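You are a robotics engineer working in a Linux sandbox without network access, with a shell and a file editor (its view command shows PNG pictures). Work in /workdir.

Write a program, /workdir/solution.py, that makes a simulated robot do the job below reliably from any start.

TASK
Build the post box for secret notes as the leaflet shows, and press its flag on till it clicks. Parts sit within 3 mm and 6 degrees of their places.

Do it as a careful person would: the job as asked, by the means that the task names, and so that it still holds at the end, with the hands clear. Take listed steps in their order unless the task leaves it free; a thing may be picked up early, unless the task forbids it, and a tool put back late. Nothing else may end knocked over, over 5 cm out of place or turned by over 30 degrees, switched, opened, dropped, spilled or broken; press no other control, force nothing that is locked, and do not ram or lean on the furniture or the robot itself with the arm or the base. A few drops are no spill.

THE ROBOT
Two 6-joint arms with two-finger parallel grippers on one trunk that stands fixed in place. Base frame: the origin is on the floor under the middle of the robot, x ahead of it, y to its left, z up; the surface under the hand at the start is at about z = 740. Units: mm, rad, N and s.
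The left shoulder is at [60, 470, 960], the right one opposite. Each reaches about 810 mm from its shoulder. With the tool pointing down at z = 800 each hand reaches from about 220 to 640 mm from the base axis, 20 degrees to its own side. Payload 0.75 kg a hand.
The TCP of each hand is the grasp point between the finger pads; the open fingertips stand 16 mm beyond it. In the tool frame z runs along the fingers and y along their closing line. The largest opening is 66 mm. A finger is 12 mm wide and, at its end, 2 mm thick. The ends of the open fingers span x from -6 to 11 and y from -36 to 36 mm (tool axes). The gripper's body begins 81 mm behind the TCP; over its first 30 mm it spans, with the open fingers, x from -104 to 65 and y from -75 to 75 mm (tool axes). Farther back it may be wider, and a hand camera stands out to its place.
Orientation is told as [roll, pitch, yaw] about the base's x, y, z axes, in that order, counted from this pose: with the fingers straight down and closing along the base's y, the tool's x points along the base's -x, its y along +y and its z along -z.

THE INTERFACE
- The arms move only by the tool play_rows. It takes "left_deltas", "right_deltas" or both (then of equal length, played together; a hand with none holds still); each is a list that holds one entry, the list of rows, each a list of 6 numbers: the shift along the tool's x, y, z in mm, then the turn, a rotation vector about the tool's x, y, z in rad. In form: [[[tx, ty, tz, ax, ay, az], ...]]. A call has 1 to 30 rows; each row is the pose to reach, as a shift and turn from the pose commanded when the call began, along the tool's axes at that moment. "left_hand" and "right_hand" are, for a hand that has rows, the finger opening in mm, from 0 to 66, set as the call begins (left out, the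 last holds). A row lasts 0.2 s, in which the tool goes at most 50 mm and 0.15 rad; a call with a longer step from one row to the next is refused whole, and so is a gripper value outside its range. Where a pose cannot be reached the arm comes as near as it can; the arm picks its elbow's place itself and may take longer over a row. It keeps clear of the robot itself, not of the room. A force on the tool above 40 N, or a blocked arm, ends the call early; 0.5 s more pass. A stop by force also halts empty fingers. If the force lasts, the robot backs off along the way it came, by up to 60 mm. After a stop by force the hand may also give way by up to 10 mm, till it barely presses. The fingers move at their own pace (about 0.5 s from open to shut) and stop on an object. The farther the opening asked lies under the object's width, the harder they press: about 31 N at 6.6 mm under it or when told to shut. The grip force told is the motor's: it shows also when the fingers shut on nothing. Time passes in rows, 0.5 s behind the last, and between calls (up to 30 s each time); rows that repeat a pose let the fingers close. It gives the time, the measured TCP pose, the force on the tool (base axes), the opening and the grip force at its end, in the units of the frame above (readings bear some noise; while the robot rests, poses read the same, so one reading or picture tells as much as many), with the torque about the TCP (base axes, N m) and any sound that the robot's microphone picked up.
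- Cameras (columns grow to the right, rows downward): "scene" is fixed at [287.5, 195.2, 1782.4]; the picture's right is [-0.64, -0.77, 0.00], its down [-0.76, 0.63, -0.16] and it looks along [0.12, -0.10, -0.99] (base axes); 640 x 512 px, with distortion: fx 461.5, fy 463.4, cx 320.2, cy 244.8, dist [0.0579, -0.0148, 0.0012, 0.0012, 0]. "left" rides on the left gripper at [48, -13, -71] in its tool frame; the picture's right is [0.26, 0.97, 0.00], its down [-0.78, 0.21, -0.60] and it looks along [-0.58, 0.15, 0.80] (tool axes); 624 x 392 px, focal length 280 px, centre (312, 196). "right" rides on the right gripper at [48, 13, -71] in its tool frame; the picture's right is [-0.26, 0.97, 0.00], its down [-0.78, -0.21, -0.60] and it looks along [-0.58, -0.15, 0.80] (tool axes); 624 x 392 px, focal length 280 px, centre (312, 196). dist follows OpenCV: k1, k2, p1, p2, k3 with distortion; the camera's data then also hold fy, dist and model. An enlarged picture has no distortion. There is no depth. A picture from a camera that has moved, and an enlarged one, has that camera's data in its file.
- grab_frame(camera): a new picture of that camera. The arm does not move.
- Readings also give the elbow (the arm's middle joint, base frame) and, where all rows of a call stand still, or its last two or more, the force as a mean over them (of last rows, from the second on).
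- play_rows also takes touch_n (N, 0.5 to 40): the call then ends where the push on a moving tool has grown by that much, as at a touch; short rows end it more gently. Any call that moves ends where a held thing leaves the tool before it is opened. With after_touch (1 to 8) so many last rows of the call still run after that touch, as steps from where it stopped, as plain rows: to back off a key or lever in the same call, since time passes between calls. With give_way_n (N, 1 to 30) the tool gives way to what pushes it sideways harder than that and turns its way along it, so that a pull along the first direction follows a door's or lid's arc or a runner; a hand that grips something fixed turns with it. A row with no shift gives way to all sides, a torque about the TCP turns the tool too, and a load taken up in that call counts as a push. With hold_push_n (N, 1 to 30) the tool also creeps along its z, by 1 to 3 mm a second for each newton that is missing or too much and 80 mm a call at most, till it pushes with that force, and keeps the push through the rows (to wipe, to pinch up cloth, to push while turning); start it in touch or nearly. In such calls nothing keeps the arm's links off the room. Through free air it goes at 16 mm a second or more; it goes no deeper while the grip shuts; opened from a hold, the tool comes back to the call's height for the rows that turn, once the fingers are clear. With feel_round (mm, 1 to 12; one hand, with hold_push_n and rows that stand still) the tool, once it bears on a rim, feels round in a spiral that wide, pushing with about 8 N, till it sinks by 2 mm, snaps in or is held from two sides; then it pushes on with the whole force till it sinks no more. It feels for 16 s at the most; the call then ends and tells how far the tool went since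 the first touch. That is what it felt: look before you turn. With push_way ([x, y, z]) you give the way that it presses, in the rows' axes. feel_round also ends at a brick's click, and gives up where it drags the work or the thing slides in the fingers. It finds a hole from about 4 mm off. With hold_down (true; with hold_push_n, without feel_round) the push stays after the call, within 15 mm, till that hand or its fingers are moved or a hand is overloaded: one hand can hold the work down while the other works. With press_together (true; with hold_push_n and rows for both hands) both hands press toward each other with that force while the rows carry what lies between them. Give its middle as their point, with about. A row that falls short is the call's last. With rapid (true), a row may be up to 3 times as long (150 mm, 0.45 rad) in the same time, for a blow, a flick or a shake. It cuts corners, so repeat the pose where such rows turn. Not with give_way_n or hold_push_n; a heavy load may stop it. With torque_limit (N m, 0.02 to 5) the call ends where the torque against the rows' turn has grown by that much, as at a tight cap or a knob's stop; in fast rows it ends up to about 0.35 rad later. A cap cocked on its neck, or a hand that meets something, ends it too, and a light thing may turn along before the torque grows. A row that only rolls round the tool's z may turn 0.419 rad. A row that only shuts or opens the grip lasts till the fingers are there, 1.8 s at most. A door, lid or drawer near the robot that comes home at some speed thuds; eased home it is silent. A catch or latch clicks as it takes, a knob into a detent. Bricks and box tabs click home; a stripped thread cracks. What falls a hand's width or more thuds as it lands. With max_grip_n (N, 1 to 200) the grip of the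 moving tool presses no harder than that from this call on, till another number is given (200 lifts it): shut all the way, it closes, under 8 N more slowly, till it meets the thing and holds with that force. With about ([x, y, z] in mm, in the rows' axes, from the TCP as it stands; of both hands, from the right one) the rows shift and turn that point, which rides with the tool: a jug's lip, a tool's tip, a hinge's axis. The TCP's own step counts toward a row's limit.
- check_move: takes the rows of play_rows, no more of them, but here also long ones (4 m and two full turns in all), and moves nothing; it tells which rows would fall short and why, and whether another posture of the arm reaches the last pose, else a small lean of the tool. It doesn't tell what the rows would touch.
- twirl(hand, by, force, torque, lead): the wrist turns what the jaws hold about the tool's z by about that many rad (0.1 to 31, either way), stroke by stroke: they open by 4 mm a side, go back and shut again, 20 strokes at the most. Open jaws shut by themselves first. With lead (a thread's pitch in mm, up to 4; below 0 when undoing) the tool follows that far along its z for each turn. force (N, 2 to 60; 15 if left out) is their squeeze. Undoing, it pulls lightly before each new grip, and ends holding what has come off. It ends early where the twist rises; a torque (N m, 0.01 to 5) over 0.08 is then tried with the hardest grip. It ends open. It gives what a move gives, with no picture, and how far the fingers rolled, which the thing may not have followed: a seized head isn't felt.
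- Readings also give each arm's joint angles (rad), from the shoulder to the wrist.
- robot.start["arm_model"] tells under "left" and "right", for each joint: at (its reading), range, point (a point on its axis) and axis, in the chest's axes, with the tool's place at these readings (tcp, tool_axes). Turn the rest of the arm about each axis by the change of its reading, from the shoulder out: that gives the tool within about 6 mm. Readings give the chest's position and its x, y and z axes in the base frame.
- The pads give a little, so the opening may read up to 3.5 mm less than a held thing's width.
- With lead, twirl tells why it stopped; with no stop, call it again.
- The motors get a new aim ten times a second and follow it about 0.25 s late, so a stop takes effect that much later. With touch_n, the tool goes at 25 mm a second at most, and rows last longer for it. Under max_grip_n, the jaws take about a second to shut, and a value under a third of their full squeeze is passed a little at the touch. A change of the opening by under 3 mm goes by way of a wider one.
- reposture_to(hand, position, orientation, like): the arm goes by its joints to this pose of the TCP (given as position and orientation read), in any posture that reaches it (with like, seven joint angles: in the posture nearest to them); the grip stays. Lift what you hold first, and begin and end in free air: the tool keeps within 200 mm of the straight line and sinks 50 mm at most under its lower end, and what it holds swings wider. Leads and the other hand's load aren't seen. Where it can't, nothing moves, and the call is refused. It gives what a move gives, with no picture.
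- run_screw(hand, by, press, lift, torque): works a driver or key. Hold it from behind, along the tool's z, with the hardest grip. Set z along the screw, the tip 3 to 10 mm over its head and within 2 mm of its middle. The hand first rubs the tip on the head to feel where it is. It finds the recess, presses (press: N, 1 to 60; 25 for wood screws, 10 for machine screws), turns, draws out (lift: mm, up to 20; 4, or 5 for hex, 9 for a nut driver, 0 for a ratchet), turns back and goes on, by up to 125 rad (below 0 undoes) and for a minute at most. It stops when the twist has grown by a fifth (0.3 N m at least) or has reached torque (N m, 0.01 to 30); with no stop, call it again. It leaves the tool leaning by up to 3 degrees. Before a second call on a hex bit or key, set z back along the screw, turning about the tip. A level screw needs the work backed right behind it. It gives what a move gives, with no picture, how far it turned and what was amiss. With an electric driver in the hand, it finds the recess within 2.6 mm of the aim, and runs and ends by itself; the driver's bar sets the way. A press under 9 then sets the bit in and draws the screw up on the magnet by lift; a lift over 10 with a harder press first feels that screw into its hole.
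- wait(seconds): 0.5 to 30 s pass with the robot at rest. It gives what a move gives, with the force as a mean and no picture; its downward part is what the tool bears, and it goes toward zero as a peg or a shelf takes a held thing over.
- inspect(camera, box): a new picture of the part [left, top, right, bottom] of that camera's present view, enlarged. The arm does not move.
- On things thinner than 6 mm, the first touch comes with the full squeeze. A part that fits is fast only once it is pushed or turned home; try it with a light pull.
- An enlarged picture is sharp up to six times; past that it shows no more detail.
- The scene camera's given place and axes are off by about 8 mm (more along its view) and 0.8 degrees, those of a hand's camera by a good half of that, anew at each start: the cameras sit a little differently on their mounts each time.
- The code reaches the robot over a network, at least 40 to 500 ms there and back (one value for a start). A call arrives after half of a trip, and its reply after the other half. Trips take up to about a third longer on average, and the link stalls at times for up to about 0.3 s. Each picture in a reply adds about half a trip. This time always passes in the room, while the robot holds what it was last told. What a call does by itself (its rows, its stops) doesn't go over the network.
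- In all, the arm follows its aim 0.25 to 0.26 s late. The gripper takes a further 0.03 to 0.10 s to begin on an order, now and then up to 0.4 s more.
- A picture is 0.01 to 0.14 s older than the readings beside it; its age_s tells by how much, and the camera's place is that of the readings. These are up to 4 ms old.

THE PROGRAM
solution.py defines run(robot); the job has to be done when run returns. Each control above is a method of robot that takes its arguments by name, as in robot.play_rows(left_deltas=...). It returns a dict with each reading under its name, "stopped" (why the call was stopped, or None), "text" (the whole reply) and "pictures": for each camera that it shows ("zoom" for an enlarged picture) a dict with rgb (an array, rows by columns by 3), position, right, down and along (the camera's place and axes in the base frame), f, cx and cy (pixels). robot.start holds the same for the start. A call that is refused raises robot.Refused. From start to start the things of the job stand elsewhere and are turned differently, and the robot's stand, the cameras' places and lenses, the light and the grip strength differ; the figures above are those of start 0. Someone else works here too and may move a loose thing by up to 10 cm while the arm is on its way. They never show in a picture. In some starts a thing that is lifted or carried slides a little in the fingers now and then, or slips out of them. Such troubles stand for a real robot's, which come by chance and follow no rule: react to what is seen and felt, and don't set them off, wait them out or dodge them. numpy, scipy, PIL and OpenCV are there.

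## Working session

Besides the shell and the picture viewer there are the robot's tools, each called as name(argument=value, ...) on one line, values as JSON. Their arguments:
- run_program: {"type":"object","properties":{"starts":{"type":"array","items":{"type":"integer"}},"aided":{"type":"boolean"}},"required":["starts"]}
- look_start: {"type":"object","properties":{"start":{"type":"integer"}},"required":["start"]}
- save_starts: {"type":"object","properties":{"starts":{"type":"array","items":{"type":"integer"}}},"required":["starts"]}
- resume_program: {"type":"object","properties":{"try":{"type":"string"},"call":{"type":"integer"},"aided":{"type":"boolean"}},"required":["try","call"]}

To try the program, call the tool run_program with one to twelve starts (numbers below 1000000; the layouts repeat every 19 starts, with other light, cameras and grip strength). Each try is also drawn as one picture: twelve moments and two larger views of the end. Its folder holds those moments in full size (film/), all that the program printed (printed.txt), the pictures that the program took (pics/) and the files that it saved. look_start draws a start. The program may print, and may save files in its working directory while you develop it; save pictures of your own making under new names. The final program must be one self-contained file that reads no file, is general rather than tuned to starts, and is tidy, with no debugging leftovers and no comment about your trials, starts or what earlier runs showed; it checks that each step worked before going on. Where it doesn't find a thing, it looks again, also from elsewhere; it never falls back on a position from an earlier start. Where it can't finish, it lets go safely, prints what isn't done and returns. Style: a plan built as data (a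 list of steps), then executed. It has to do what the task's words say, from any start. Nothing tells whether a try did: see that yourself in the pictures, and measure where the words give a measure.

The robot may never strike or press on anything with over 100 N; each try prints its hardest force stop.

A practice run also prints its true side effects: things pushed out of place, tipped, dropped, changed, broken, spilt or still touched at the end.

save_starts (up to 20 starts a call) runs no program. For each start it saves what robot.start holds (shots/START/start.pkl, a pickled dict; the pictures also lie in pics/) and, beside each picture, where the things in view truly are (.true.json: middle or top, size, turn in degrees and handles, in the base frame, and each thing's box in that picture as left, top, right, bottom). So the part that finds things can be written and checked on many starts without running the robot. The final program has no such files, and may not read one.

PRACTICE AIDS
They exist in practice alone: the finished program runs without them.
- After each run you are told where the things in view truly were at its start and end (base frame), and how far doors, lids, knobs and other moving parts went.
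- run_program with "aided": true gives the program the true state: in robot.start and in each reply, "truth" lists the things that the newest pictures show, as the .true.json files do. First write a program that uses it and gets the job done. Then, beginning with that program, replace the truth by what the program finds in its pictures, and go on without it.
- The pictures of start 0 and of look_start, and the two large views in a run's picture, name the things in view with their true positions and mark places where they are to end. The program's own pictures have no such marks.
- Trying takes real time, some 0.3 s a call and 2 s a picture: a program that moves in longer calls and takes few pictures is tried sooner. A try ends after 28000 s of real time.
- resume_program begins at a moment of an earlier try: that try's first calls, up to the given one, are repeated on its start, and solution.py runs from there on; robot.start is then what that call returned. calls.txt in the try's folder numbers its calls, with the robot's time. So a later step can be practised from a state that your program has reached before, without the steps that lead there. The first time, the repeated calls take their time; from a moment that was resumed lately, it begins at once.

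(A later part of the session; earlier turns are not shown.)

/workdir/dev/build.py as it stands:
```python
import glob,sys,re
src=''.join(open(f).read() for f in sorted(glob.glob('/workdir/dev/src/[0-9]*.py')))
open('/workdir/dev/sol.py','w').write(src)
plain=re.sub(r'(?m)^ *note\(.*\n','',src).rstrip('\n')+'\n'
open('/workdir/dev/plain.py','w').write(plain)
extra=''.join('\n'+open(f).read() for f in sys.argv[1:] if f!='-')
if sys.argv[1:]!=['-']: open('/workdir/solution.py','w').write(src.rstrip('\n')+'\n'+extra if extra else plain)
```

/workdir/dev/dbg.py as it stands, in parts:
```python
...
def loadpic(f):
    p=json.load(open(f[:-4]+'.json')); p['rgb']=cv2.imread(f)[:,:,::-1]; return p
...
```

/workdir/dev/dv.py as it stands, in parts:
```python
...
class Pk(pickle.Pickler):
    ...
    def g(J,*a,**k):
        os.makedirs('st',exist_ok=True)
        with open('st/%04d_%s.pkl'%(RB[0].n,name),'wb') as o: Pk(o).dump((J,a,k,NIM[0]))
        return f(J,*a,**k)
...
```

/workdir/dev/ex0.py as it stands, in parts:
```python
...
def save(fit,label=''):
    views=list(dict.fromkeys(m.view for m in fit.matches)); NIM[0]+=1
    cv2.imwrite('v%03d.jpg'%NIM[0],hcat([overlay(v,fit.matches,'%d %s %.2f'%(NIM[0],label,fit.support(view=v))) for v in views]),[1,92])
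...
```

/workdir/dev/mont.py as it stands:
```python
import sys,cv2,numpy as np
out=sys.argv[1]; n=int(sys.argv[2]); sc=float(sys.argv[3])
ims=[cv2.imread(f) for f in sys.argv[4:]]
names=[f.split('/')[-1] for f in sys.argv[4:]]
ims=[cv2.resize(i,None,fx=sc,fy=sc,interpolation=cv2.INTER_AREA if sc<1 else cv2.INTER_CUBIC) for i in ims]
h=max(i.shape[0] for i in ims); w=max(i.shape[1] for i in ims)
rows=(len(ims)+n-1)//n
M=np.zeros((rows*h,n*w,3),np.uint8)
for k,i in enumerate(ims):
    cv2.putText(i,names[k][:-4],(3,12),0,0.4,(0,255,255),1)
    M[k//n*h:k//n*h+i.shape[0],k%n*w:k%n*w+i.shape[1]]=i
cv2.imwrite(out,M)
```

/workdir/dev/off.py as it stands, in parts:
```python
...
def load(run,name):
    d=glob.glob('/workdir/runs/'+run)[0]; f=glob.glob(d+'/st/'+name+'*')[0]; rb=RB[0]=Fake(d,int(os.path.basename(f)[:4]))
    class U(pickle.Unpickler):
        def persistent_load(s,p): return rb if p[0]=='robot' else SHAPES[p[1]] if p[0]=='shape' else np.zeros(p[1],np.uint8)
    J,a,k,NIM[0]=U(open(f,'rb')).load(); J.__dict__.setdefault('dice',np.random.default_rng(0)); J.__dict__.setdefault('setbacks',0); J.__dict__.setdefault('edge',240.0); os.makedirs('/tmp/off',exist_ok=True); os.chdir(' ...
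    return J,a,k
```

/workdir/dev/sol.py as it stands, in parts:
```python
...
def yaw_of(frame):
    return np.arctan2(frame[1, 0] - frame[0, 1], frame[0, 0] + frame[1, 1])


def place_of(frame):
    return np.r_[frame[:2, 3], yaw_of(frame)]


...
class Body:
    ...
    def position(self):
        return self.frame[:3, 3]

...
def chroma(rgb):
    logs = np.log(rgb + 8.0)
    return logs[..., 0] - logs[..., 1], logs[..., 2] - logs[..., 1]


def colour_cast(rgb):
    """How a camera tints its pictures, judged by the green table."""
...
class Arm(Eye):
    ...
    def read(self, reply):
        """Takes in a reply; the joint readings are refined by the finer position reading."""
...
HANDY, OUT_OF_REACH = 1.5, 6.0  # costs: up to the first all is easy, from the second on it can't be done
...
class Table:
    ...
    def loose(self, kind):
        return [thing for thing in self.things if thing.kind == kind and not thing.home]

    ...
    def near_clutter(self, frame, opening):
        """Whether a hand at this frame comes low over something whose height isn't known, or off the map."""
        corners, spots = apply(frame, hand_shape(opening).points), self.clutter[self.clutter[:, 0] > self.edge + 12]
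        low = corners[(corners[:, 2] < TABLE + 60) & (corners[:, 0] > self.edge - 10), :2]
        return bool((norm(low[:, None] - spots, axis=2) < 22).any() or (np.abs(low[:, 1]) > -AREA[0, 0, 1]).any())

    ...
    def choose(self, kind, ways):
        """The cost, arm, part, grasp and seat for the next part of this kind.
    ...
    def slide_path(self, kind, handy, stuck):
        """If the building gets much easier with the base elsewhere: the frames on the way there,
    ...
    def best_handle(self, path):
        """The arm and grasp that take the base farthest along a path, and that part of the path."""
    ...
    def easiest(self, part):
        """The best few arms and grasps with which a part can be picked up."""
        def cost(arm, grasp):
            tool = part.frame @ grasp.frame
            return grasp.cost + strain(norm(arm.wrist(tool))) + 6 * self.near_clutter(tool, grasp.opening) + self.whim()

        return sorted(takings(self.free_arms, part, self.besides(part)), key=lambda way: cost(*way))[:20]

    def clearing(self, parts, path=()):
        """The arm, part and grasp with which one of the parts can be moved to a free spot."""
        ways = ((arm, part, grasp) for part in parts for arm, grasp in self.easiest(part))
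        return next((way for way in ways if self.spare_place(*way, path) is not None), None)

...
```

View /workdir/runs/045_start184/film.png

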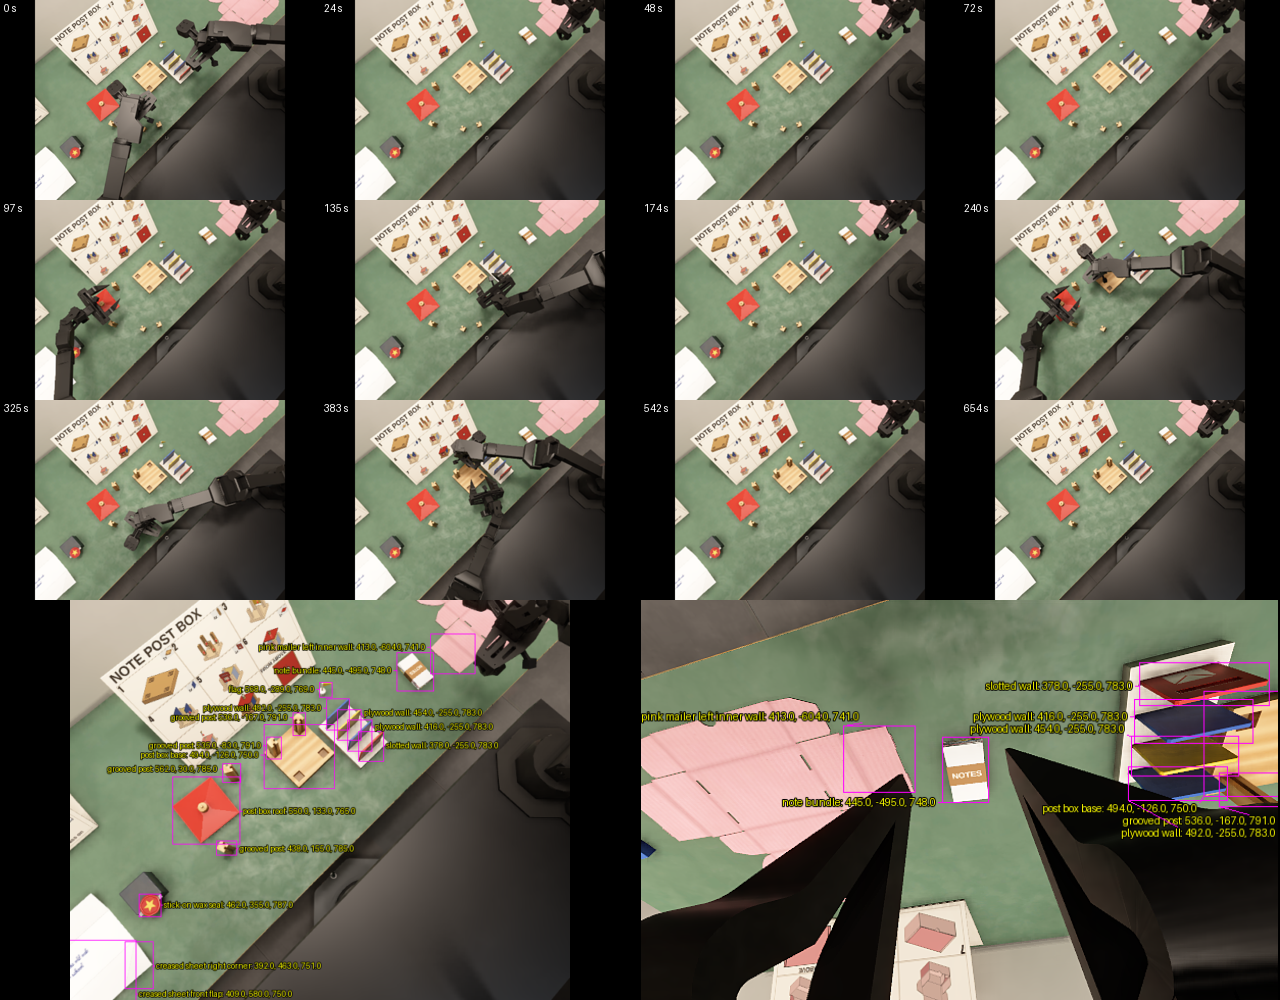

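```bash
cd /workdir; ls runs/045_start182 runs/045_start182/pics | head -30; grep -n "stop" runs/045_start182/calls.txt | head; head -5 runs/045_start182/calls.txt; cat dev/dbg.py; cat dev/dv.py; cat dev/off.py
```

```text
runs/045_start182:
calls.txt
film
film.png
pics
printed.txt
solution.py

runs/045_start182/pics:
000_left.json
000_left.png
000_right.json
000_right.png
000_scene.json
000_scene.png
006_zoom.json
006_zoom.png
007_zoom.json
007_zoom.png
008_zoom.json
008_zoom.png
009_zoom.json
009_zoom.png
011_zoom.json
011_zoom.png
012_zoom.json
012_zoom.png
013_zoom.json
013_zoom.png
014_zoom.json
1 1.0 s reposture_to
2 4.7 s play_rows
3 5.6 s reposture_to
4 8.3 s play_rows
5 8.6 s inspect
import json,pickle,os,sys
np.set_printoptions(precision=2,suppress=True,linewidth=220)
def cam_of(p): return Body('camera',pose(p['position'],Rotation.from_matrix(np.array([p['right'],p['down'],p['along']]).T).as_matrix()))
def loadpic(f):
    p=json.load(open(f[:-4]+'.json')); p['rgb']=cv2.imread(f)[:,:,::-1]; return p
def overlay(view,matches,label=''):
    im=np.ascontiguousarray(view.rgb[:,:,::-1].astype(np.uint8))
    for m in matches:
        if m.view is not view: continue
        c=Contour(view,m.body,[x.body for x in matches])
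        for p in c.pixels:
            if view.inside(p): cv2.circle(im,tuple(int(x) for x in np.round(p*8)),6,(255,0,255),-1,cv2.LINE_AA,3)
        if len(m.points):
            for p,o in zip(view.project(apply(m.body.frame,m.points)),m.offsets):
                if abs(o)<.7+.15*m.scale: cv2.circle(im,tuple(int(x) for x in np.round(p*8)),7,(255,255,0),-1,cv2.LINE_AA,3)
    cv2.putText(im,label,(4,im.shape[0]-6),0,.45,(0,255,255),1)
    return im
def hcat(ims):
    h=max(i.shape[0] for i in ims); return np.hstack([np.pad(i,((0,h-i.shape[0]),(0,0),(0,0))) for i in ims])
def vcat(ims):
    w=max(i.shape[1] for i in ims); return np.vstack([np.pad(i,((0,0),(0,w-i.shape[1]),(0,0))) for i in ims])
def tile(ims,n): return vcat([hcat(ims[i:i+n]) for i in range(0,len(ims),n)])
# development harness
import time,types,traceback
def deg(t): return np.r_[t[:3],np.degrees(t[3:])]
class Log:
    def __init__(s,robot):
        s.rb=robot; s.start=robot.start; s.Refused=robot.Refused; s.last=robot.start; s.n=0; s.clock=0
    def __getattr__(s,k):
        def f(**kw):
            r=getattr(s.rb,k)(**kw); s.last=r; s.n+=1; s.clock=r.get('clock',s.clock)
            if r.get('stopped'): print('   call',s.n,k,'STOPPED',r['stopped'][:200])
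            for l in r['text'].split('\n'):
                if 'sound' in l or 'heard' in l or 'short' in l or 'reach' in l or 'thud' in l: print('   call',s.n,k,l[:200])
            return r
        return f
NIM=[0]; RB=[None]
def note(*w):
    rb=RB[0]; head='%4d %5.0f'%(rb.n,rb.clock)
    if isinstance(w[0],Fit):
        fit=w[0]; views=list(dict.fromkeys(m.view for m in fit.matches)); NIM[0]+=1
        cv2.imwrite('v%03d.jpg'%NIM[0],hcat([overlay(v,fit.matches,'%d %s %.2f'%(NIM[0],w[1],fit.support(view=v))) for v in views]),[1,92])
        if w[1]=='gauge': print(head,'v%03d'%NIM[0],'gauge part',[round(fit.support([w[2]],v),2) for v in views],'box',[round(fit.support(w[3],v),2) for v in views],w[4:],'base',w[3][0].position,np.degrees(yaw_of(w[3][0].frame)).round(2))
        else: print(head,'v%03d'%NIM[0],w[1],'%.2f'%fit.support(),*w[2:])
    elif isinstance(w[0],Arm):
        a=w[0]; x=w[2] if len(w)>2 else None
        print(head,a.name[0],w[1],a.tool[:3,3] if x is None else deg(difference(a.tool,x) if x.ndim==2 else x),'F',a.force,'w',a.width,'trim',(a.trim[3:]*1000).round(0),*w[3:])
    elif w[0]=='clutter':
        view,taken,J=w[1:]; NIM[0]+=1; im=np.ascontiguousarray(view.rgb[:,:,::-1].astype(np.uint8))
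        for p in view.project(np.c_[J.clutter,np.full(len(J.clutter),TABLE)]): cv2.circle(im,(int(p[0]),int(p[1])),1,(255,0,255),-1)
        for b in J.things:
            for p in view.project(apply(b.frame,b.shape.sparse)): cv2.circle(im,(int(p[0]),int(p[1])),0,(255,255,0),-1)
        cv2.imwrite('v%03d.jpg'%NIM[0],im); print(head,'v%03d'%NIM[0],'clutter',len(J.clutter))
    else: print(head,*w)
sys.modules.setdefault('solmod',types.ModuleType('solmod'))
for _n,_c in list(globals().items()):
    if isinstance(_c,type) and _c.__module__==__name__: _c.__module__='solmod'; setattr(sys.modules['solmod'],_n,_c)
class Pk(pickle.Pickler):
    def persistent_id(s,o):
        if isinstance(o,Log): return ('robot',)
        if isinstance(o,Shape):
            for k,v in SHAPES.items():
                if v is o: return ('shape',k)
        if isinstance(o,np.ndarray) and o.ndim==3 and o.dtype==np.uint8: return ('rgb',o.shape)
def dumping(name):
    f=getattr(Job,name)
    def g(J,*a,**k):
        os.makedirs('st',exist_ok=True)
        with open('st/%04d_%s.pkl'%(RB[0].n,name),'wb') as o: Pk(o).dump((J,a,k,NIM[0]))
        return f(J,*a,**k)
    setattr(Job,name,g)
for _n in ('gauge','spot','examine','survey','make_room','study','stand_up'): dumping(_n)
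_run=run
def run(robot):
    sys.stdout=open('log.txt','w',buffering=1); RB[0]=Log(robot); t=time.time()
    try: _run(RB[0])
    except Exception: traceback.print_exc(file=sys.stdout)
    print('real time',round(time.time()-t),'cpu',round(time.process_time()))
# offline replay: load(run, 'NNNN_gauge') -> J, args, kwargs
import sys,os,glob,pickle
sys.path.insert(0,'/workdir/dev')
src=open('/workdir/dev/sol.py').read()+open('/workdir/dev/dbg.py').read()+open('/workdir/dev/dv.py').read().replace("for _n in ('gauge'","for _n in () and ('gauge'")
exec(compile(src,'sol','exec'))
class Fake:
    def __init__(s,d,n):
        s.d,s.n,s.clock=d,n,0; s.Refused=KeyError
        calls=[int(l.split()[0]) for l in open(d+'/calls.txt') if l.split()[-1:]==['inspect']]
        pics=sorted(glob.glob(d+'/pics/*_zoom.png'),key=lambda f:int(os.path.basename(f).split('_')[0]))
        assert len(calls)==len(pics),(len(calls),len(pics))
        s.todo=[(c,p) for c,p in zip(calls,pics) if c>n]
    def inspect(s,camera,box):
        s.n,p=s.todo.pop(0)
        return {'pictures':{'zoom':loadpic(p)}}
def load(run,name):
    d=glob.glob('/workdir/runs/'+run)[0]; f=glob.glob(d+'/st/'+name+'*')[0]; rb=RB[0]=Fake(d,int(os.path.basename(f)[:4]))
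    class U(pickle.Unpickler):
        def persistent_load(s,p): return rb if p[0]=='robot' else SHAPES[p[1]] if p[0]=='shape' else np.zeros(p[1],np.uint8)
    J,a,k,NIM[0]=U(open(f,'rb')).load(); J.__dict__.setdefault('dice',np.random.default_rng(0)); J.__dict__.setdefault('setbacks',0); J.__dict__.setdefault('edge',240.0); os.makedirs('/tmp/off',exist_ok=True); os.chdir('/tmp/off')
    return J,a,k
```

```bash
cd /workdir; python dev/build.py dev/dbg.py dev/dv.py; tail -3 solution.py; grep -n "play_rows\|inspect" runs/045_start182/calls.txt | wc -l
```

```text
    try: _run(RB[0])
    except Exception: traceback.print_exc(file=sys.stdout)
    print('real time',round(time.time()-t),'cpu',round(time.process_time()))
453
```

run_program(starts=[184,182,192])

```text
start 184: the program ran to its end; ended at 643 s after 222 calls; force stops 0; side effects: none; picture: runs/046_start184/film.png
truly, at the start (base frame, mm): post box base middle [493.0, -125.0, 750.0], turned 91.0 degrees; grooved post middle [326.0, 72.0, 785.0], turned -72.0 degrees; grooved post middle [290.0, 9.0, 785.0], turned -21.0 degrees; grooved post middle [562.0, 30.0, 785.0], turned -119.0 degrees; grooved post middle [438.0, 155.0, 785.0], turned -162.0 degrees; slotted wall middle [378.0, -255.0, 783.0], turned -90.0 degrees; plywood wall middle [454.0, -255.0, 783.0], turned -90.0 degrees; plywood wall middle [416.0, -255.0, 783.0], turned -90.0 degrees; plywood wall middle [492.0, -255.0, 783.0], turned -90.0 degrees; post box roof middle [550.0, 133.0, 765.0], turned 86.0 degrees; flag middle [568.0, -289.0, 769.0], turned 145.0 degrees; note bundle middle [445.0, -495.0, 748.0], turned -6.0 degrees; stick-on wax seal middle [462.0, 355.0, 787.0], turned -90.0 degrees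; seal holder middle [493.0, 355.0, 762.0], turned -90.0 degrees
truly, at the end (base frame, mm): post box base middle [494.0, -125.0, 750.0], turned 91.0 degrees; grooved post middle [537.0, -167.0, 791.0], turned 91.0 degrees; grooved post middle [535.0, -82.0, 791.0], turned -179.0 degrees; grooved post middle [562.0, 30.0, 785.0], turned -119.0 degrees; grooved post middle [438.0, 155.0, 785.0], turned -162.0 degrees; slotted wall middle [378.0, -255.0, 783.0], turned -90.0 degrees; plywood wall middle [454.0, -255.0, 783.0], turned -90.0 degrees; plywood wall middle [416.0, -255.0, 783.0], turned -90.0 degrees; plywood wall middle [492.0, -255.0, 783.0], turned -90.0 degrees; post box roof middle [550.0, 133.0, 765.0], turned 86.0 degrees; flag middle [568.0, -289.0, 769.0], turned 145.0 degrees; creased sheet right corner middle [392.0, 463.0, 751.0], turned to -16.0 degrees (shut -180.0, open 0.0); stick-on wax seal middle [462.0, 355.0, 787.0], turned -90.0 degrees; note bundle middle [445.0, -495.0, 748.0], turned -6.0 degrees; creased sheet front flap middle [409.0, 580.0, 750.0], turned to 17.9 degrees (shut 180.0, open 0.0); pink mailer left inner wall middle [413.0, -604.0, 741.0], turned to 0.0 degrees (shut 90.0, open 0.0)
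truly, parts that move: creased sheet right corner turns from -180 (shut) to 0 (open) degrees: -16 at the start, -16 to -16 on the way, -16 at the end; creased sheet front flap turns from 180 (shut) to 0 (open) degrees: 17.9 at the start, 17.9 to 17.9 on the way, 17.9 at the end; pink mailer left inner wall turns from 90 (shut) to 0 (open) degrees: 0 at the start, 0 to 0 on the way, 0 at the end; pink mailer left wall top turns from 90 (shut) to 0 (open) degrees: 0 at the start, 0 to 0 on the way, 0 at the end; pink mailer left front ear turns from 90 (shut) to 0 (open) degrees: -0 at the start, -0 to -0 on the way, -0 at the end; pink mailer left outer wall turns from 90 (shut) to 0 (open) degrees: -0 at the start, -0 to -0 on the way, -0 at the end

start 182: the program ran to its end; ended at 1217 s after 468 calls; force stops 0; side effects: none; picture: runs/046_start182/film.png
truly, at the start (base frame, mm): post box base middle [345.0, -34.0, 750.0], turned -2.0 degrees; grooved post middle [378.0, 74.0, 785.0], turned -107.0 degrees; grooved post middle [323.0, 142.0, 785.0], turned -20.0 degrees; grooved post middle [436.0, -39.0, 785.0], turned -94.0 degrees; grooved post middle [336.0, 93.0, 785.0], turned -148.0 degrees; slotted wall middle [378.0, -255.0, 783.0], turned -90.0 degrees; plywood wall middle [454.0, -255.0, 783.0], turned -90.0 degrees; plywood wall middle [416.0, -255.0, 783.0], turned -90.0 degrees; plywood wall middle [492.0, -255.0, 783.0], turned -90.0 degrees; post box roof middle [541.0, 74.0, 765.0], turned 94.0 degrees; flag middle [308.0, -229.0, 769.0], turned 112.0 degrees; note bundle middle [445.0, -495.0, 748.0], turned -6.0 degrees
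truly, at the end (base frame, mm): post box base middle [344.0, -33.0, 750.0], turned -1.0 degrees; grooved post middle [387.0, 8.0, 791.0], turned 179.0 degrees; grooved post middle [303.0, 10.0, 791.0], turned -91.0 degrees; grooved post middle [385.0, -77.0, 791.0], turned 89.0 degrees; grooved post middle [301.0, -74.0, 791.0], turned -1.0 degrees; slotted wall middle [302.0, -33.0, 797.0], turned -92.0 degrees; plywood wall middle [386.0, -34.0, 797.0], turned 89.0 degrees; plywood wall middle [345.0, 9.0, 797.0], turned -2.0 degrees; post box roof middle [343.0, -34.0, 855.0], turned 88.0 degrees; flag middle [351.0, -35.0, 902.0], turned -92.0 degrees; creased sheet right corner middle [392.0, 463.0, 751.0], turned to -16.0 degrees (shut -180.0, open 0.0); stick-on wax seal middle [462.0, 355.0, 787.0], turned -90.0 degrees; note bundle middle [445.0, -495.0, 748.0], turned -6.0 degrees; creased sheet front flap middle [409.0, 580.0, 750.0], turned to 17.9 degrees (shut 180.0, open 0.0); pink mailer left inner wall middle [413.0, -604.0, 741.0], turned to 0.0 degrees (shut 90.0, open 0.0); pink mailer left wall top middle [413.0, -635.0, 741.0], turned to 0.0 degrees (shut 90.0, open 0.0)
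truly, parts that move: creased sheet right corner turns from -180 (shut) to 0 (open) degrees: -16 at the start, -16 to -16 on the way, -16 at the end; creased sheet front flap turns from 180 (shut) to 0 (open) degrees: 17.9 at the start, 17.9 to 17.9 on the way, 17.9 at the end; pink mailer left inner wall turns from 90 (shut) to 0 (open) degrees: 0 at the start, 0 to 0 on the way, 0 at the end; pink mailer left wall top turns from 90 (shut) to 0 (open) degrees: 0 at the start, 0 to 0 on the way, 0 at the end; pink mailer left front ear turns from 90 (shut) to 0 (open) degrees: -0 at the start, -0 to -0 on the way, -0 at the end; pink mailer left outer wall turns from 90 (shut) to 0 (open) degrees: -0 at the start, -0 to -0 on the way, -0 at the end

start 192: the program ran to its end; ended at 1414 s after 545 calls; force stops 0; side effects: none; picture: runs/046_start192/film.png
truly, at the start (base frame, mm): post box base middle [462.0, -3.0, 750.0], turned 171.0 degrees; grooved post middle [332.0, 73.0, 785.0], turned -98.0 degrees; grooved post middle [290.0, 174.0, 785.0], turned 35.0 degrees; grooved post middle [355.0, 1.0, 785.0], turned -115.0 degrees; grooved post middle [393.0, 195.0, 785.0], turned 143.0 degrees; slotted wall middle [328.0, -205.0, 783.0], turned -90.0 degrees; plywood wall middle [404.0, -205.0, 783.0], turned -90.0 degrees; plywood wall middle [366.0, -205.0, 783.0], turned -90.0 degrees; plywood wall middle [442.0, -205.0, 783.0], turned -90.0 degrees; post box roof middle [555.0, 223.0, 765.0], turned 89.0 degrees; flag middle [580.0, 35.0, 769.0], turned -36.0 degrees; stick-on wax seal middle [412.0, 405.0, 787.0], turned -90.0 degrees; seal holder middle [443.0, 405.0, 762.0], turned -90.0 degrees; note bundle middle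 [395.0, -445.0, 748.0], turned -6.0 degrees
truly, at the end (base frame, mm): post box base middle [315.0, -56.0, 750.0], turned -179.0 degrees; grooved post middle [272.0, -14.0, 791.0], turned -89.0 degrees; grooved post middle [358.0, -97.0, 791.0], turned 91.0 degrees; grooved post middle [356.0, -13.0, 791.0], turned -179.0 degrees; grooved post middle [273.0, -99.0, 791.0], turned 1.0 degrees; plywood wall middle [316.0, -98.0, 797.0], turned 1.0 degrees; post box roof middle [316.0, -57.0, 855.0], turned 1.0 degrees; flag middle [307.0, -57.0, 902.0], turned 92.0 degrees; stick-on wax seal middle [412.0, 405.0, 787.0], turned -90.0 degrees; creased sheet right corner middle [342.0, 513.0, 751.0], turned to -16.0 degrees (shut -180.0, open 0.0); note bundle middle [395.0, -445.0, 748.0], turned -6.0 degrees; pink mailer left inner wall middle [363.0, -554.0, 741.0], turned to 0.0 degrees (shut 90.0, open 0.0); pink mailer left wall top middle [363.0, -585.0, 741.0], turned to 0.0 degrees (shut 90.0, open 0.0); seal holder middle [443.0, 405.0, 762.0], turned -90.0 degrees; pink mailer left front ear middle [280.0, -622.0, 741.0], turned to -0.0 degrees (shut 90.0, open 0.0); pink mailer left outer wall middle [363.0, -615.0, 741.0], turned to -0.0 degrees (shut 90.0, open 0.0)
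truly, parts that move: creased sheet right corner turns from -180 (shut) to 0 (open) degrees: -16 at the start, -16 to -16 on the way, -16 at the end; creased sheet front flap turns from 180 (shut) to 0 (open) degrees: 17.9 at the start, 17.9 to 17.9 on the way, 17.9 at the end; pink mailer left inner wall turns from 90 (shut) to 0 (open) degrees: 0 at the start, 0 to 0 on the way, 0 at the end; pink mailer left wall top turns from 90 (shut) to 0 (open) degrees: 0 at the start, 0 to 0 on the way, 0 at the end; pink mailer left outer wall turns from 90 (shut) to 0 (open) degrees: -0 at the start, -0 to -0 on the way, -0 at the end; pink mailer left back ear turns from 90 (shut) to 0 (open) degrees: 0 at the start, 0 to 0 on the way, 0 at the end; pink mailer left front ear turns from 90 (shut) to 0 (open) degrees: -0 at the start, -0 to -0 on the way, -0 at the end
```

```bash
cd /workdir; ls runs/046_start184/st | tr '\n' ' '; grep -v "sink\|sight" runs/046_start184/log.txt | cut -c1-200 | tail -50; sed -n 1280,1298p dev/plain.py
```

```text
0000_survey.pkl 0084_survey.pkl 0094_make_room.pkl 0096_spot.pkl 0109_gauge.pkl 0117_gauge.pkl 0123_gauge.pkl 0130_examine.pkl 0132_make_room.pkl 0134_spot.pkl 0147_gauge.pkl 0153_gauge.pkl 0159_gauge.pkl 0168_examine.pkl 0170_make_room.pkl 0170_survey.pkl 0180_make_room.pkl 0180_stand_up.pkl 0180_survey.pkl 0187_make_room.pkl 0187_stand_up.pkl 0187_survey.pkl 0194_make_room.pkl 0194_stand_up.pkl 0194_survey.pkl 0201_make_room.pkl 0201_stand_up.pkl 0201_survey.pkl 0208_make_room.pkl 0208_stand_up.pkl 0208_survey.pkl 0215_make_room.pkl 0215_stand_up.pkl 0215_survey.pkl 0222_make_room.pkl 0222_stand_up.pkl  103   206 r closed [-0.53  0.78  0.48  0.21  0.09  0.15] F [-2.2 -2.7  0.4] w 19.4 trim [0. 0. 0.]
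 111   237 v051 gauge part [0.83, 0.64] box [0.89, 0.89] ([0.88, 0.84, 0.71, 0.83, 0.69], 12, np.float64(1.2)) base [ 488.59 -126.97  740.01] 0.61
 119   248 v052 gauge part [0.77, 0.7] box [0.9, 0.87] ([0.81, 0.73, 0.65, 0.76, 0.64], 5.0, np.float64(1.2)) base [ 488.39 -126.85  739.72] 0.49
 119   248 r ready [-0.51  0.1  23.5  -0.23  0.42 -0.08] F [-0.9 -2.3  0.4] w 19.4 trim [-1. -9.  2.]
 125   262 v053 gauge part [0.71, 0.57] box [0.85, 0.83] ([0.63, 0.61, 0.66, 0.64, 0.69], 5.0, np.float64(1.2)) base [ 488.51 -126.8   739.81] 0.48
 125   262 r tried [-1.02 -0.01  8.4   0.52  1.62 -0.23] F [-1.5  0.   1.8] w 19.3 trim [-4. -5.  6.] 8.8
 132   275 v054 examine 0.84 0.75 [-0.1  -0.28  0.05] [ 0.11 -0.1  -0.04]
 132   275 v055 examine 0.87 0.81 [-0.34 -0.43  0.22] [0.11 0.29 0.79]
 132   275 build right post 1.08 [321.35  71.23 740.  ] [ 42. -42.   6.] [ 0.  0. 62.] 10.0
 135   296 v056 spot 0.91 0.91 [322.47  70.7  739.88] 0.1
 139   303 r down [ 0.83  0.92 -0.01  0.03 -0.05  0.05] F [-3.6 -5.   0.7] w 36.1 trim [0. 0. 0.]
 140   304 r closed [ 0.67  1.96 -0.13  0.11 -0.06 -0.  ] F [-3.3 -7.4 -0.1] w 19.2 trim [0. 0. 0.]
 149   342 v057 gauge part [0.78, 0.89] box [0.88, 0.86] ([0.92, 0.86, 0.84, 0.83, 0.74], 12, np.float64(0.9)) base [ 489.33 -126.14  739.94] 0.6
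 155   350 v058 gauge part [0.77, 0.84] box [0.9, 0.86] ([0.89, 0.85, 0.8, 0.8, 0.64], 5.0, np.float64(0.8)) base [ 489.56 -126.23  739.72] 0.54
 155   350 r ready [-0.03  0.93 22.8   0.23  0.14 -0.07] F [-6.3 -4.  -0.3] w 19.2 trim [-0. -6. -4.]
 161   361 v059 gauge part [0.75, 0.81] box [0.85, 0.84] ([0.89, 0.83, 0.84, 0.84, 0.79], 5.0, np.float64(0.8)) base [ 489.45 -126.11  739.97] 0.65
 161   361 r tried [ 0.04  0.23 10.88 -0.05  0.18  0.06] F [ 4.4  2.8 -0.3] w 19.2 trim [-7. -5.  1.] 10.9
 170   376 v060 examine 0.92 0.93 [-0.04 -0.23  0.02] [ 0.12 -0.07 -0.13]
 170   376 v061 examine 0.92 0.93 [-0.03 -0.27  0.12] [ 0.07 -0.07 -0.08]
stand the third post in the base: no way to bring the post to its seat
 179   421 pennant 74.4 74.4 0
 180   421 v068 clutter 3546
 180   421 edge 200.0
stand the third post in the base: no way to bring the post to its seat
 186   421 pennant 74.5 74.5 0
 187   421 v075 clutter 3546
 187   421 edge 200.0
stand the third post in the base: no way to bring the post to its seat
 193   421 pennant 74.4 74.4 0
 194   421 v082 clutter 3546
 194   421 edge 200.0
stand the third post in the base: no way to bring the post to its seat
 200   421 pennant 74.4 74.4 0
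 201   421 v089 clutter 3546
 201   421 edge 200.0
stand the third post in the base: no way to bring the post to its seat
 207   421 pennant 74.4 74.4 0
 208   421 v096 clutter 3546
 208   421 edge 200.0
stand the third post in the base: no way to bring the post to its seat
 214   421 pennant 74.5 74.5 0
 215   421 v103 clutter 3546
 215   421 edge 200.0
stand the third post in the base: no way to bring the post to its seat
 221   421 pennant 74.3 74.3 0
 222   421 v110 clutter 3546
 222   421 edge 200.0
stand the third post in the base: no way to bring the post to its seat
Not done: stand the third post in the base; stand the fourth post in the base; slide the yellow wall in at the back; slide the first blue wall in at a side; slide the second blue wall in at the other 
real time 901 cpu 459
        if part.kind != next(filter(self.loose, SEATS)):
            return []
        ways = [(seating_cost(arm, grasp, part.kind, self.base.frame @ frame, self.besides(part)), arm, grasp)
                for seat in self.open_seats(part.kind) for frame in seat
                for arm in self.arms for grasp in GRASPS[part.kind]]
        return sorted((way for way in ways if way[0] < 2), key=lambda way: way[0])[:60]

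    def spare_place(self, arm, part, grasp, path=(), rest=np.eye(4)):
        """A free spot, off the base's path, where the arm can stand, or else rest, a part that it holds this way.
        Spots from which the part can be built in are preferred."""
        places = grid(np.arange(270, 600, 20), np.arange(-340, 350, 20), (0,))
        outlines = [footprint(thing) for thing in self.standing if thing is not part] + [self.clutter]
        outlines += [footprint(Body("base", frame))[::3] for frame in path[::2]]
        free = gaps(places, 0, np.vstack(outlines)) - norm(apply(rest, part.shape.corners[0])[:2])
        far = np.array([norm(places[:, :2] - each.shoulder[:2], axis=1) for each in self.arms])
        crowding = sum(np.maximum(200 - norm(places[:, :2] - site, axis=1), 0)
                       for site in (WORKSITE, self.base.position[:2], *(frame[:2, 3] for frame in path[-1:])))
        costs = np.abs(far.min(0) - 440) / 100 - np.minimum(free, 70) / 25 + crowding / 20 \
            + norm(places[:, :2] - part.position[:2], axis=1) / 400
```

```bash
cd /workdir; cat > /tmp/a184.py <<'E'
exec(open('/workdir/dev/off.py').read())
for st in ('0094_make_room','0170_make_room'):
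    J,a,k=load('046_start184',st)
    print(st,'edge',J.edge,'clutter',len(J.clutter))
    for t in J.things: print(t.kind,t.position,round(np.degrees(yaw_of(t.frame))),t.home)
    ways=J.ways('post'); print('ways',len(ways),set((w[0].name,tuple(w[1].position.round())) for w in ways))
    ch=J.choose('post',ways); print('choice',ch[0])
    path,bl=J.slide_path('post',ch[0]<=HANDY,[]); print('path',[place_of(p) for p in path[::3]],[b.kind for b in bl])
    if path: 
        h=J.best_handle(path); print('handle',h and (h[0].name,len(h[2]),len(path)))
    print('clearing',J.clearing(J.loose('post')))
    for p in J.loose('post'): print(p.position,len(J.easiest(p)),[J.near_clutter(p.frame@g.frame,g.opening) for _,g in J.easiest(p)][:5])
E
python /tmp/a184.py; ls runs/046_start184/v06*.jpg; grep clutter runs/046_start184/log.txt
```

```text
0094_make_room edge 200.0 clutter 3528
base [ 489.16 -127.13  740.  ] 1 False
rack [ 430.07 -256.38  740.  ] 0 False
roof [547.64 131.36 740.  ] -4 False
post [321.35  71.23 740.  ] -72 False
post [434.79 154.32 740.  ] -162 False
post [559.07  28.39 740.  ] -118 False
post [285.15   8.06 740.  ] -21 False
flag [ 568.22 -284.39  740.  ] 145 False
red wall [ 373.07 -256.27  746.  ] 0 False
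blue wall [ 411.07 -256.34  746.  ] 0 False
yellow wall [ 449.07 -256.42  746.  ] 0 False
blue wall [ 487.07 -256.5   746.  ] 0 False
ways 214 {('left', (np.float64(559.0), np.float64(28.0), np.float64(740.0))), ('left', (np.float64(435.0), np.float64(154.0), np.float64(740.0))), ('left', (np.float64(285.0), np.float64(8.0), np.float64(740.0))), ('right', (np.float64(321.0), np.float64(71.0), np.float64(740.0))), ('right', (np.float64(559.0), np.float64(28.0), np.float64(740.0))), ('left', (np.float64(321.0), np.float64(71.0), np.float64(740.0))), ('right', (np.float64(285.0), np.float64(8.0), np.float64(740.0)))}
choice 0.7500829200713497
path [] []
clearing (<solmod.Arm object at 0x7f5579d3ce10>, <solmod.Body object at 0x7f555fd87e30>, <solmod.Grasp object at 0x7f555f8e31c0>)
[321.35  71.23 740.  ] 20 [True, True, True, True, True]
[434.79 154.32 740.  ] 20 [True, True, True, True, True]
[559.07  28.39 740.  ] 9 [True, True, True, True, True]
[285.15   8.06 740.  ] 20 [True, True, True, True, True]
0170_make_room edge 200.0 clutter 3528
base [ 490.06 -126.14  739.92] 1 False
rack [ 430.07 -256.38  740.  ] 0 False
roof [547.64 131.36 740.  ] -4 False
post [ 532.78 -167.5   746.09] 91 True
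post [434.79 154.32 740.  ] -162 False
post [559.07  28.39 740.  ] -118 False
post [531.51 -83.62 745.83] -179 True
flag [ 568.22 -284.39  740.  ] 145 False
red wall [ 373.07 -256.27  746.  ] 0 False
blue wall [ 411.07 -256.34  746.  ] 0 False
yellow wall [ 449.07 -256.42  746.  ] 0 False
blue wall [ 487.07 -256.5   746.  ] 0 False
ways 65 {('left', (np.float64(435.0), np.float64(154.0), np.float64(740.0))), ('left', (np.float64(559.0), np.float64(28.0), np.float64(740.0)))}
choice inf
path [] []
clearing None
[434.79 154.32 740.  ] 20 [True, True, True, True, True]
[559.07  28.39 740.  ] 6 [True, True, True, True, True]
runs/046_start184/v060.jpg
runs/046_start184/v061.jpg
runs/046_start184/v062.jpg
runs/046_start184/v063.jpg
runs/046_start184/v064.jpg
runs/046_start184/v065.jpg
runs/046_start184/v066.jpg
runs/046_start184/v067.jpg
runs/046_start184/v068.jpg
runs/046_start184/v069.jpg
  34     8 v029 clutter 3759
  94   165 v049 clutter 3528
 180   421 v068 clutter 3546
 187   421 v075 clutter 3546
 194   421 v082 clutter 3546
 201   421 v089 clutter 3546
 208   421 v096 clutter 3546
 215   421 v103 clutter 3546
 222   421 v110 clutter 3546
```

View /workdir/runs/046_start184/v049.jpg

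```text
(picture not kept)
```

```bash
cd /workdir; for d in runs/04[346]_*; do echo $d $(grep -h clutter $d/log.txt | head -2 | awk '{print $NF}') $(grep -h " edge " $d/log.txt | head -2| awk '{print $NF}'); done
```

```text
runs/043_start166 1255 1270 308.0 304.0
runs/043_start167 1014 1037 296.0 296.0
runs/043_start168 1001 990 236.0 248.0
runs/043_start169 1103 1159 248.0 252.0
runs/043_start170 1284 1223 200.0 200.0
runs/043_start171 936 932 252.0 252.0
runs/043_start172 990 952 264.0 248.0
runs/043_start173 838 804 224.0 200.0
runs/043_start174 1002 1012 256.0 264.0
runs/043_start175 1088 1060 200.0 200.0
runs/043_start176 1184 1167 364.0 356.0
runs/043_start177 1593 1543 200.0 240.0
runs/044_start167 1014 1028 296.0 296.0
runs/044_start173 839 806 224.0 200.0
runs/044_start176 1184 1166 364.0 360.0
runs/044_start178 1111 1147 240.0 248.0
runs/044_start179 971 937 256.0 248.0
runs/044_start180 1016 972 200.0 212.0
runs/046_start182 1009 1112 252.0 260.0
runs/046_start184 3759 3528 200.0 200.0
runs/046_start192 800 743 200.0 200.0
```

```bash
cd /workdir; ls shots | tr '\n' ' '; cat > /tmp/cast.py <<'E'
exec(open('/workdir/dev/off.py').read())
import re
seen={}
for d in sorted(glob.glob('/workdir/runs/*'))+sorted(glob.glob('/workdir/shots/*')):
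    n=int(re.findall(r'\d+',d)[-1])
    if os.path.exists(d+'/pics/000_scene.png'): seen[n]=d
print(len(seen))
rows=[]
for n,d in sorted(seen.items()):
    out=[]
    for cam in ('scene','left','right'):
        p=loadpic(d+'/pics/000_%s.png'%cam); rgb=p['rgb']
        a,b=chroma(cv2.GaussianBlur(rgb.astype(np.float32),(0,0),1.5))
        m=(a+b<-0.12)&(rgb[...,1]>60)&(a<0.05)&(b<0.08)
        table=(a<-0.07)&(b<-0.05)&(a+b<-0.2)&(rgb[...,1]>60)
        out+=[m.mean(),table.mean(),np.median(a[m]) if m.any() else 9,np.median(b[m]) if m.any() else 9,*colour_cast(rgb)]
    rows.append([n]+out)
R=np.array(rows); np.save('/tmp/cast.npy',R); pickle.dump(seen,open('/tmp/seen.pkl','wb'))
for c,cam in enumerate(('scene','left','right')):
    X=R[:,1+6*c:7+6*c]
    print(cam); print(np.percentile(X,[0,5,50,95,100],axis=0))
    bad=np.argsort(-np.abs(X[:,2]+.22-X[:,4])-np.abs(X[:,3]+.15-X[:,5]))[:5]
    print(np.c_[R[bad,0],X[bad]])
E
python /tmp/cast.py
```

```text
0 1 10 11 12 13 14 15 16 17 18 2 3 4 5 6 7 8 9 99
scene
[[ 0.15  0.   -0.33 -0.31 -0.12 -0.16]
 [ 0.29  0.27 -0.25 -0.28 -0.03 -0.12]
 [ 0.36  0.34 -0.2  -0.2   0.02 -0.05]
 [ 0.45  0.44 -0.14 -0.14  0.08  0.01]
 [ 0.49  0.48 -0.03 -0.12  0.13  0.03]]
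[[184.     0.29   0.    -0.03  -0.29   0.01  -0.06]
 [146.     0.41   0.31  -0.33  -0.13  -0.12   0.02]
 [188.     0.34   0.26  -0.08  -0.24   0.13  -0.1 ]
 [  8.     0.35   0.32  -0.24  -0.22  -0.02  -0.07]
 [192.     0.39   0.36  -0.23  -0.22  -0.02  -0.07]]
left
[[ 0.25  0.24 -0.3  -0.3  -0.09 -0.16]
 [ 0.33  0.32 -0.26 -0.27 -0.05 -0.12]
 [ 0.4   0.39 -0.21 -0.21  0.01 -0.06]
 [ 0.48  0.47 -0.16 -0.15  0.06 -0.  ]
 [ 0.52  0.5  -0.13 -0.11  0.09  0.04]]
[[121.     0.4    0.37  -0.19  -0.27   0.02  -0.12]
 [130.     0.43   0.4   -0.19  -0.3    0.03  -0.16]
 [  6.     0.4    0.36  -0.2   -0.27   0.01  -0.12]
 [179.     0.43   0.4   -0.21  -0.26   0.01  -0.11]
 [182.     0.36   0.34  -0.27  -0.18  -0.05  -0.03]]
right
[[ 0.27  0.01 -0.3  -0.32 -0.08 -0.18]
 [ 0.34  0.3  -0.26 -0.29 -0.04 -0.12]
 [ 0.4   0.39 -0.2  -0.21  0.01 -0.06]
 [ 0.48  0.46 -0.15 -0.15  0.07  0.  ]
 [ 0.5   0.49 -0.04 -0.11  0.14  0.04]]
[[ 10.     0.4    0.01  -0.04  -0.31   0.01  -0.06]
 [159.     0.27   0.05  -0.06  -0.31   0.14  -0.17]
 [167.     0.42   0.36  -0.14  -0.25   0.08  -0.1 ]
 [  0.     0.45   0.42  -0.27  -0.22  -0.05  -0.07]
 [133.     0.39   0.37  -0.22  -0.17  -0.    -0.02]]
```

```bash
cd /workdir; cat > /tmp/cast2.py <<'E'
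exec(open('/workdir/dev/off.py').read())
seen=pickle.load(open('/tmp/seen.pkl','rb'))
def cast2(rgb):
    smooth=cv2.GaussianBlur(rgb.astype(np.float32),(0,0),1.5)
    a,b=(c[smooth[...,1]>60] for c in chroma(smooth))
    table=np.abs(a+b-np.percentile(a+b,15))<0.1
    return np.array([np.median(a[table])+0.22,np.median(b[table])+0.15]),table.sum()/rgb[...,0].size,np.percentile(a+b,15)
R=[]
for n,d in sorted(seen.items()):
    for k,cam in enumerate(('scene','left','right')):
        rgb=loadpic(d+'/pics/000_%s.png'%cam)['rgb']; c,s,p=cast2(rgb); R.append([n,k,*c,*colour_cast(rgb),s,p])
R=np.array(R); np.set_printoptions(precision=3)
print(np.percentile(np.c_[R[:,2:4]-R[:,4:6],R[:,6:]],[0,2,50,98,100],axis=0))
print(R[np.argsort(-norm(R[:,2:4]-R[:,4:6],axis=1))[:8]])
E
python /tmp/cast2.py; python - <<'E'
import json,glob,os
d='/workdir/runs/045_start182'
L=[l.split() for l in open(d+'/calls.txt')]
pics=sorted(glob.glob(d+'/pics/*_zoom.json'),key=lambda f:int(os.path.basename(f).split('_')[0]))
ins=[l for l in L if l[-1]=='inspect']; P=dict(zip([l[0] for l in ins],pics))
k=[i for i,l in enumerate(L) if l[-1]=='reposture_to']; print(k)
for l in L[k[2]-22:k[2]+12]:
    p=P.get(l[0]); print(l, (os.path.basename(p),[round(x) for x in json.load(open(p))['position']],[round(x,2) for x in json.load(open(p))['along']]) if p else '')
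E
ls runs/045_start182/film
```

```text
[[-0.003 -0.102  0.12  -0.531]
 [-0.002 -0.003  0.256 -0.505]
 [-0.    -0.001  0.361 -0.428]
 [ 0.001  0.001  0.462 -0.36 ]
 [ 0.178  0.009  0.487 -0.334]]
[[184.      0.      0.188  -0.145   0.01   -0.06    0.286  -0.334]
 [ 10.      2.      0.179  -0.162   0.01   -0.06    0.395  -0.366]
 [159.      2.      0.163  -0.16    0.141  -0.169   0.262  -0.373]
 [177.      0.     -0.027   0.005  -0.035   0.      0.12   -0.337]
 [130.      1.      0.026  -0.161   0.029  -0.157   0.355  -0.527]
 [188.      0.      0.135  -0.093   0.13   -0.096   0.329  -0.337]
 [191.      1.     -0.     -0.042   0.003  -0.038   0.33   -0.445]
 [ 16.      1.     -0.027  -0.089  -0.024  -0.086   0.419  -0.508]]
[0, 2, 294, 297]
['273', '700.6', 's', 'inspect'] ('316_zoom.json', [280, 16, 956], [0.78, -0.19, -0.6])
['274', '701.0', 's', 'inspect'] ('317_zoom.json', [205, 83, 1013], [0.49, -0.23, -0.84])
['275', '704.4', 's', 'play_rows'] 
['276', '706.5', 's', 'play_rows'] 
['277', '709.5', 's', 'play_rows'] 
['278', '712.8', 's', 'play_rows'] 
['279', '715.1', 's', 'play_rows'] 
['280', '715.4', 's', 'inspect'] ('323_zoom.json', [281, 16, 942], [0.78, -0.19, -0.59])
['281', '715.8', 's', 'inspect'] ('324_zoom.json', [204, 83, 1012], [0.49, -0.23, -0.84])
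['282', '720.4', 's', 'play_rows'] 
['283', '723.0', 's', 'play_rows'] 
['284', '725.5', 's', 'play_rows'] 
['285', '729.7', 's', 'play_rows'] 
['286', '733.8', 's', 'play_rows'] 
['287', '736.4', 's', 'play_rows'] 
['288', '738.5', 's', 'play_rows'] 
['289', '740.6', 's', 'play_rows'] 
['290', '743.2', 's', 'play_rows'] 
['291', '745.9', 's', 'play_rows'] 
['292', '746.1', 's', 'inspect'] ('336_zoom.json', [263, 17, 924], [0.78, -0.21, -0.59])
['293', '746.5', 's', 'inspect'] ('337_zoom.json', [204, 83, 1011], [0.49, -0.22, -0.84])
['294', '757.1', 's', 'play_rows'] 
['295', '758.1', 's', 'reposture_to'] 
['296', '764.8', 's', 'play_rows'] 
['297', '765.9', 's', 'play_rows'] 
['298', '766.9', 's', 'reposture_to'] 
['299', '771.1', 's', 'play_rows'] 
['300', '771.3', 's', 'inspect'] ('345_zoom.json', [239, 135, 1727], [0.17, -0.14, -0.98])
['301', '773.1', 's', 'inspect'] ('346_zoom.json', [239, 135, 1727], [0.17, -0.14, -0.98])
['302', '774.5', 's', 'inspect'] ('347_zoom.json', [239, 135, 1727], [0.17, -0.14, -0.98])
['303', '775.6', 's', 'inspect'] ('348_zoom.json', [239, 135, 1727], [0.17, -0.14, -0.98])
['304', '776.6', 's', 'inspect'] ('349_zoom.json', [239, 135, 1727], [0.17, -0.14, -0.98])
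['305', '784.6', 's', 'play_rows'] 
['306', '784.8', 's', 'inspect'] ('351_zoom.json', [479, -328, 938], [0.14, 0.73, -0.67])
00_0s.png
01_41s.png
02_75s.png
03_123s.png
04_189s.png
05_289s.png
06_377s.png
07_518s.png
08_726s.png
09_944s.png
10_1052s.png
11_1171s.png
```

```bash
cd /workdir; python dev/mont.py /tmp/m.png 2 1 runs/045_start182/film/08_726s.png runs/045_start182/film/07_518s.png runs/045_start182/pics/336_zoom.png runs/045_start182/pics/337_zoom.png; cat runs/045_start182/pics/336_zoom.json; echo; cat runs/045_start182/pics/337_zoom.json
```

```text
{"position": [262.7, 16.9, 924.4], "right": [0.2966, 0.9534, 0.0563], "down": [0.5538, -0.2197, 0.8032], "along": [0.778, -0.207, -0.5932], "f": 437.4, "cx": 486.7, "cy": 305.8, "age_s": 0.124}
{"position": [204.2, 82.7, 1011.3], "right": [-0.4091, -0.9125, 0.0025], "down": [-0.7668, 0.3423, -0.543], "along": [0.4947, -0.2241, -0.8397], "f": 548.5, "cx": 219.1, "cy": 262.5, "age_s": 0.121}
```

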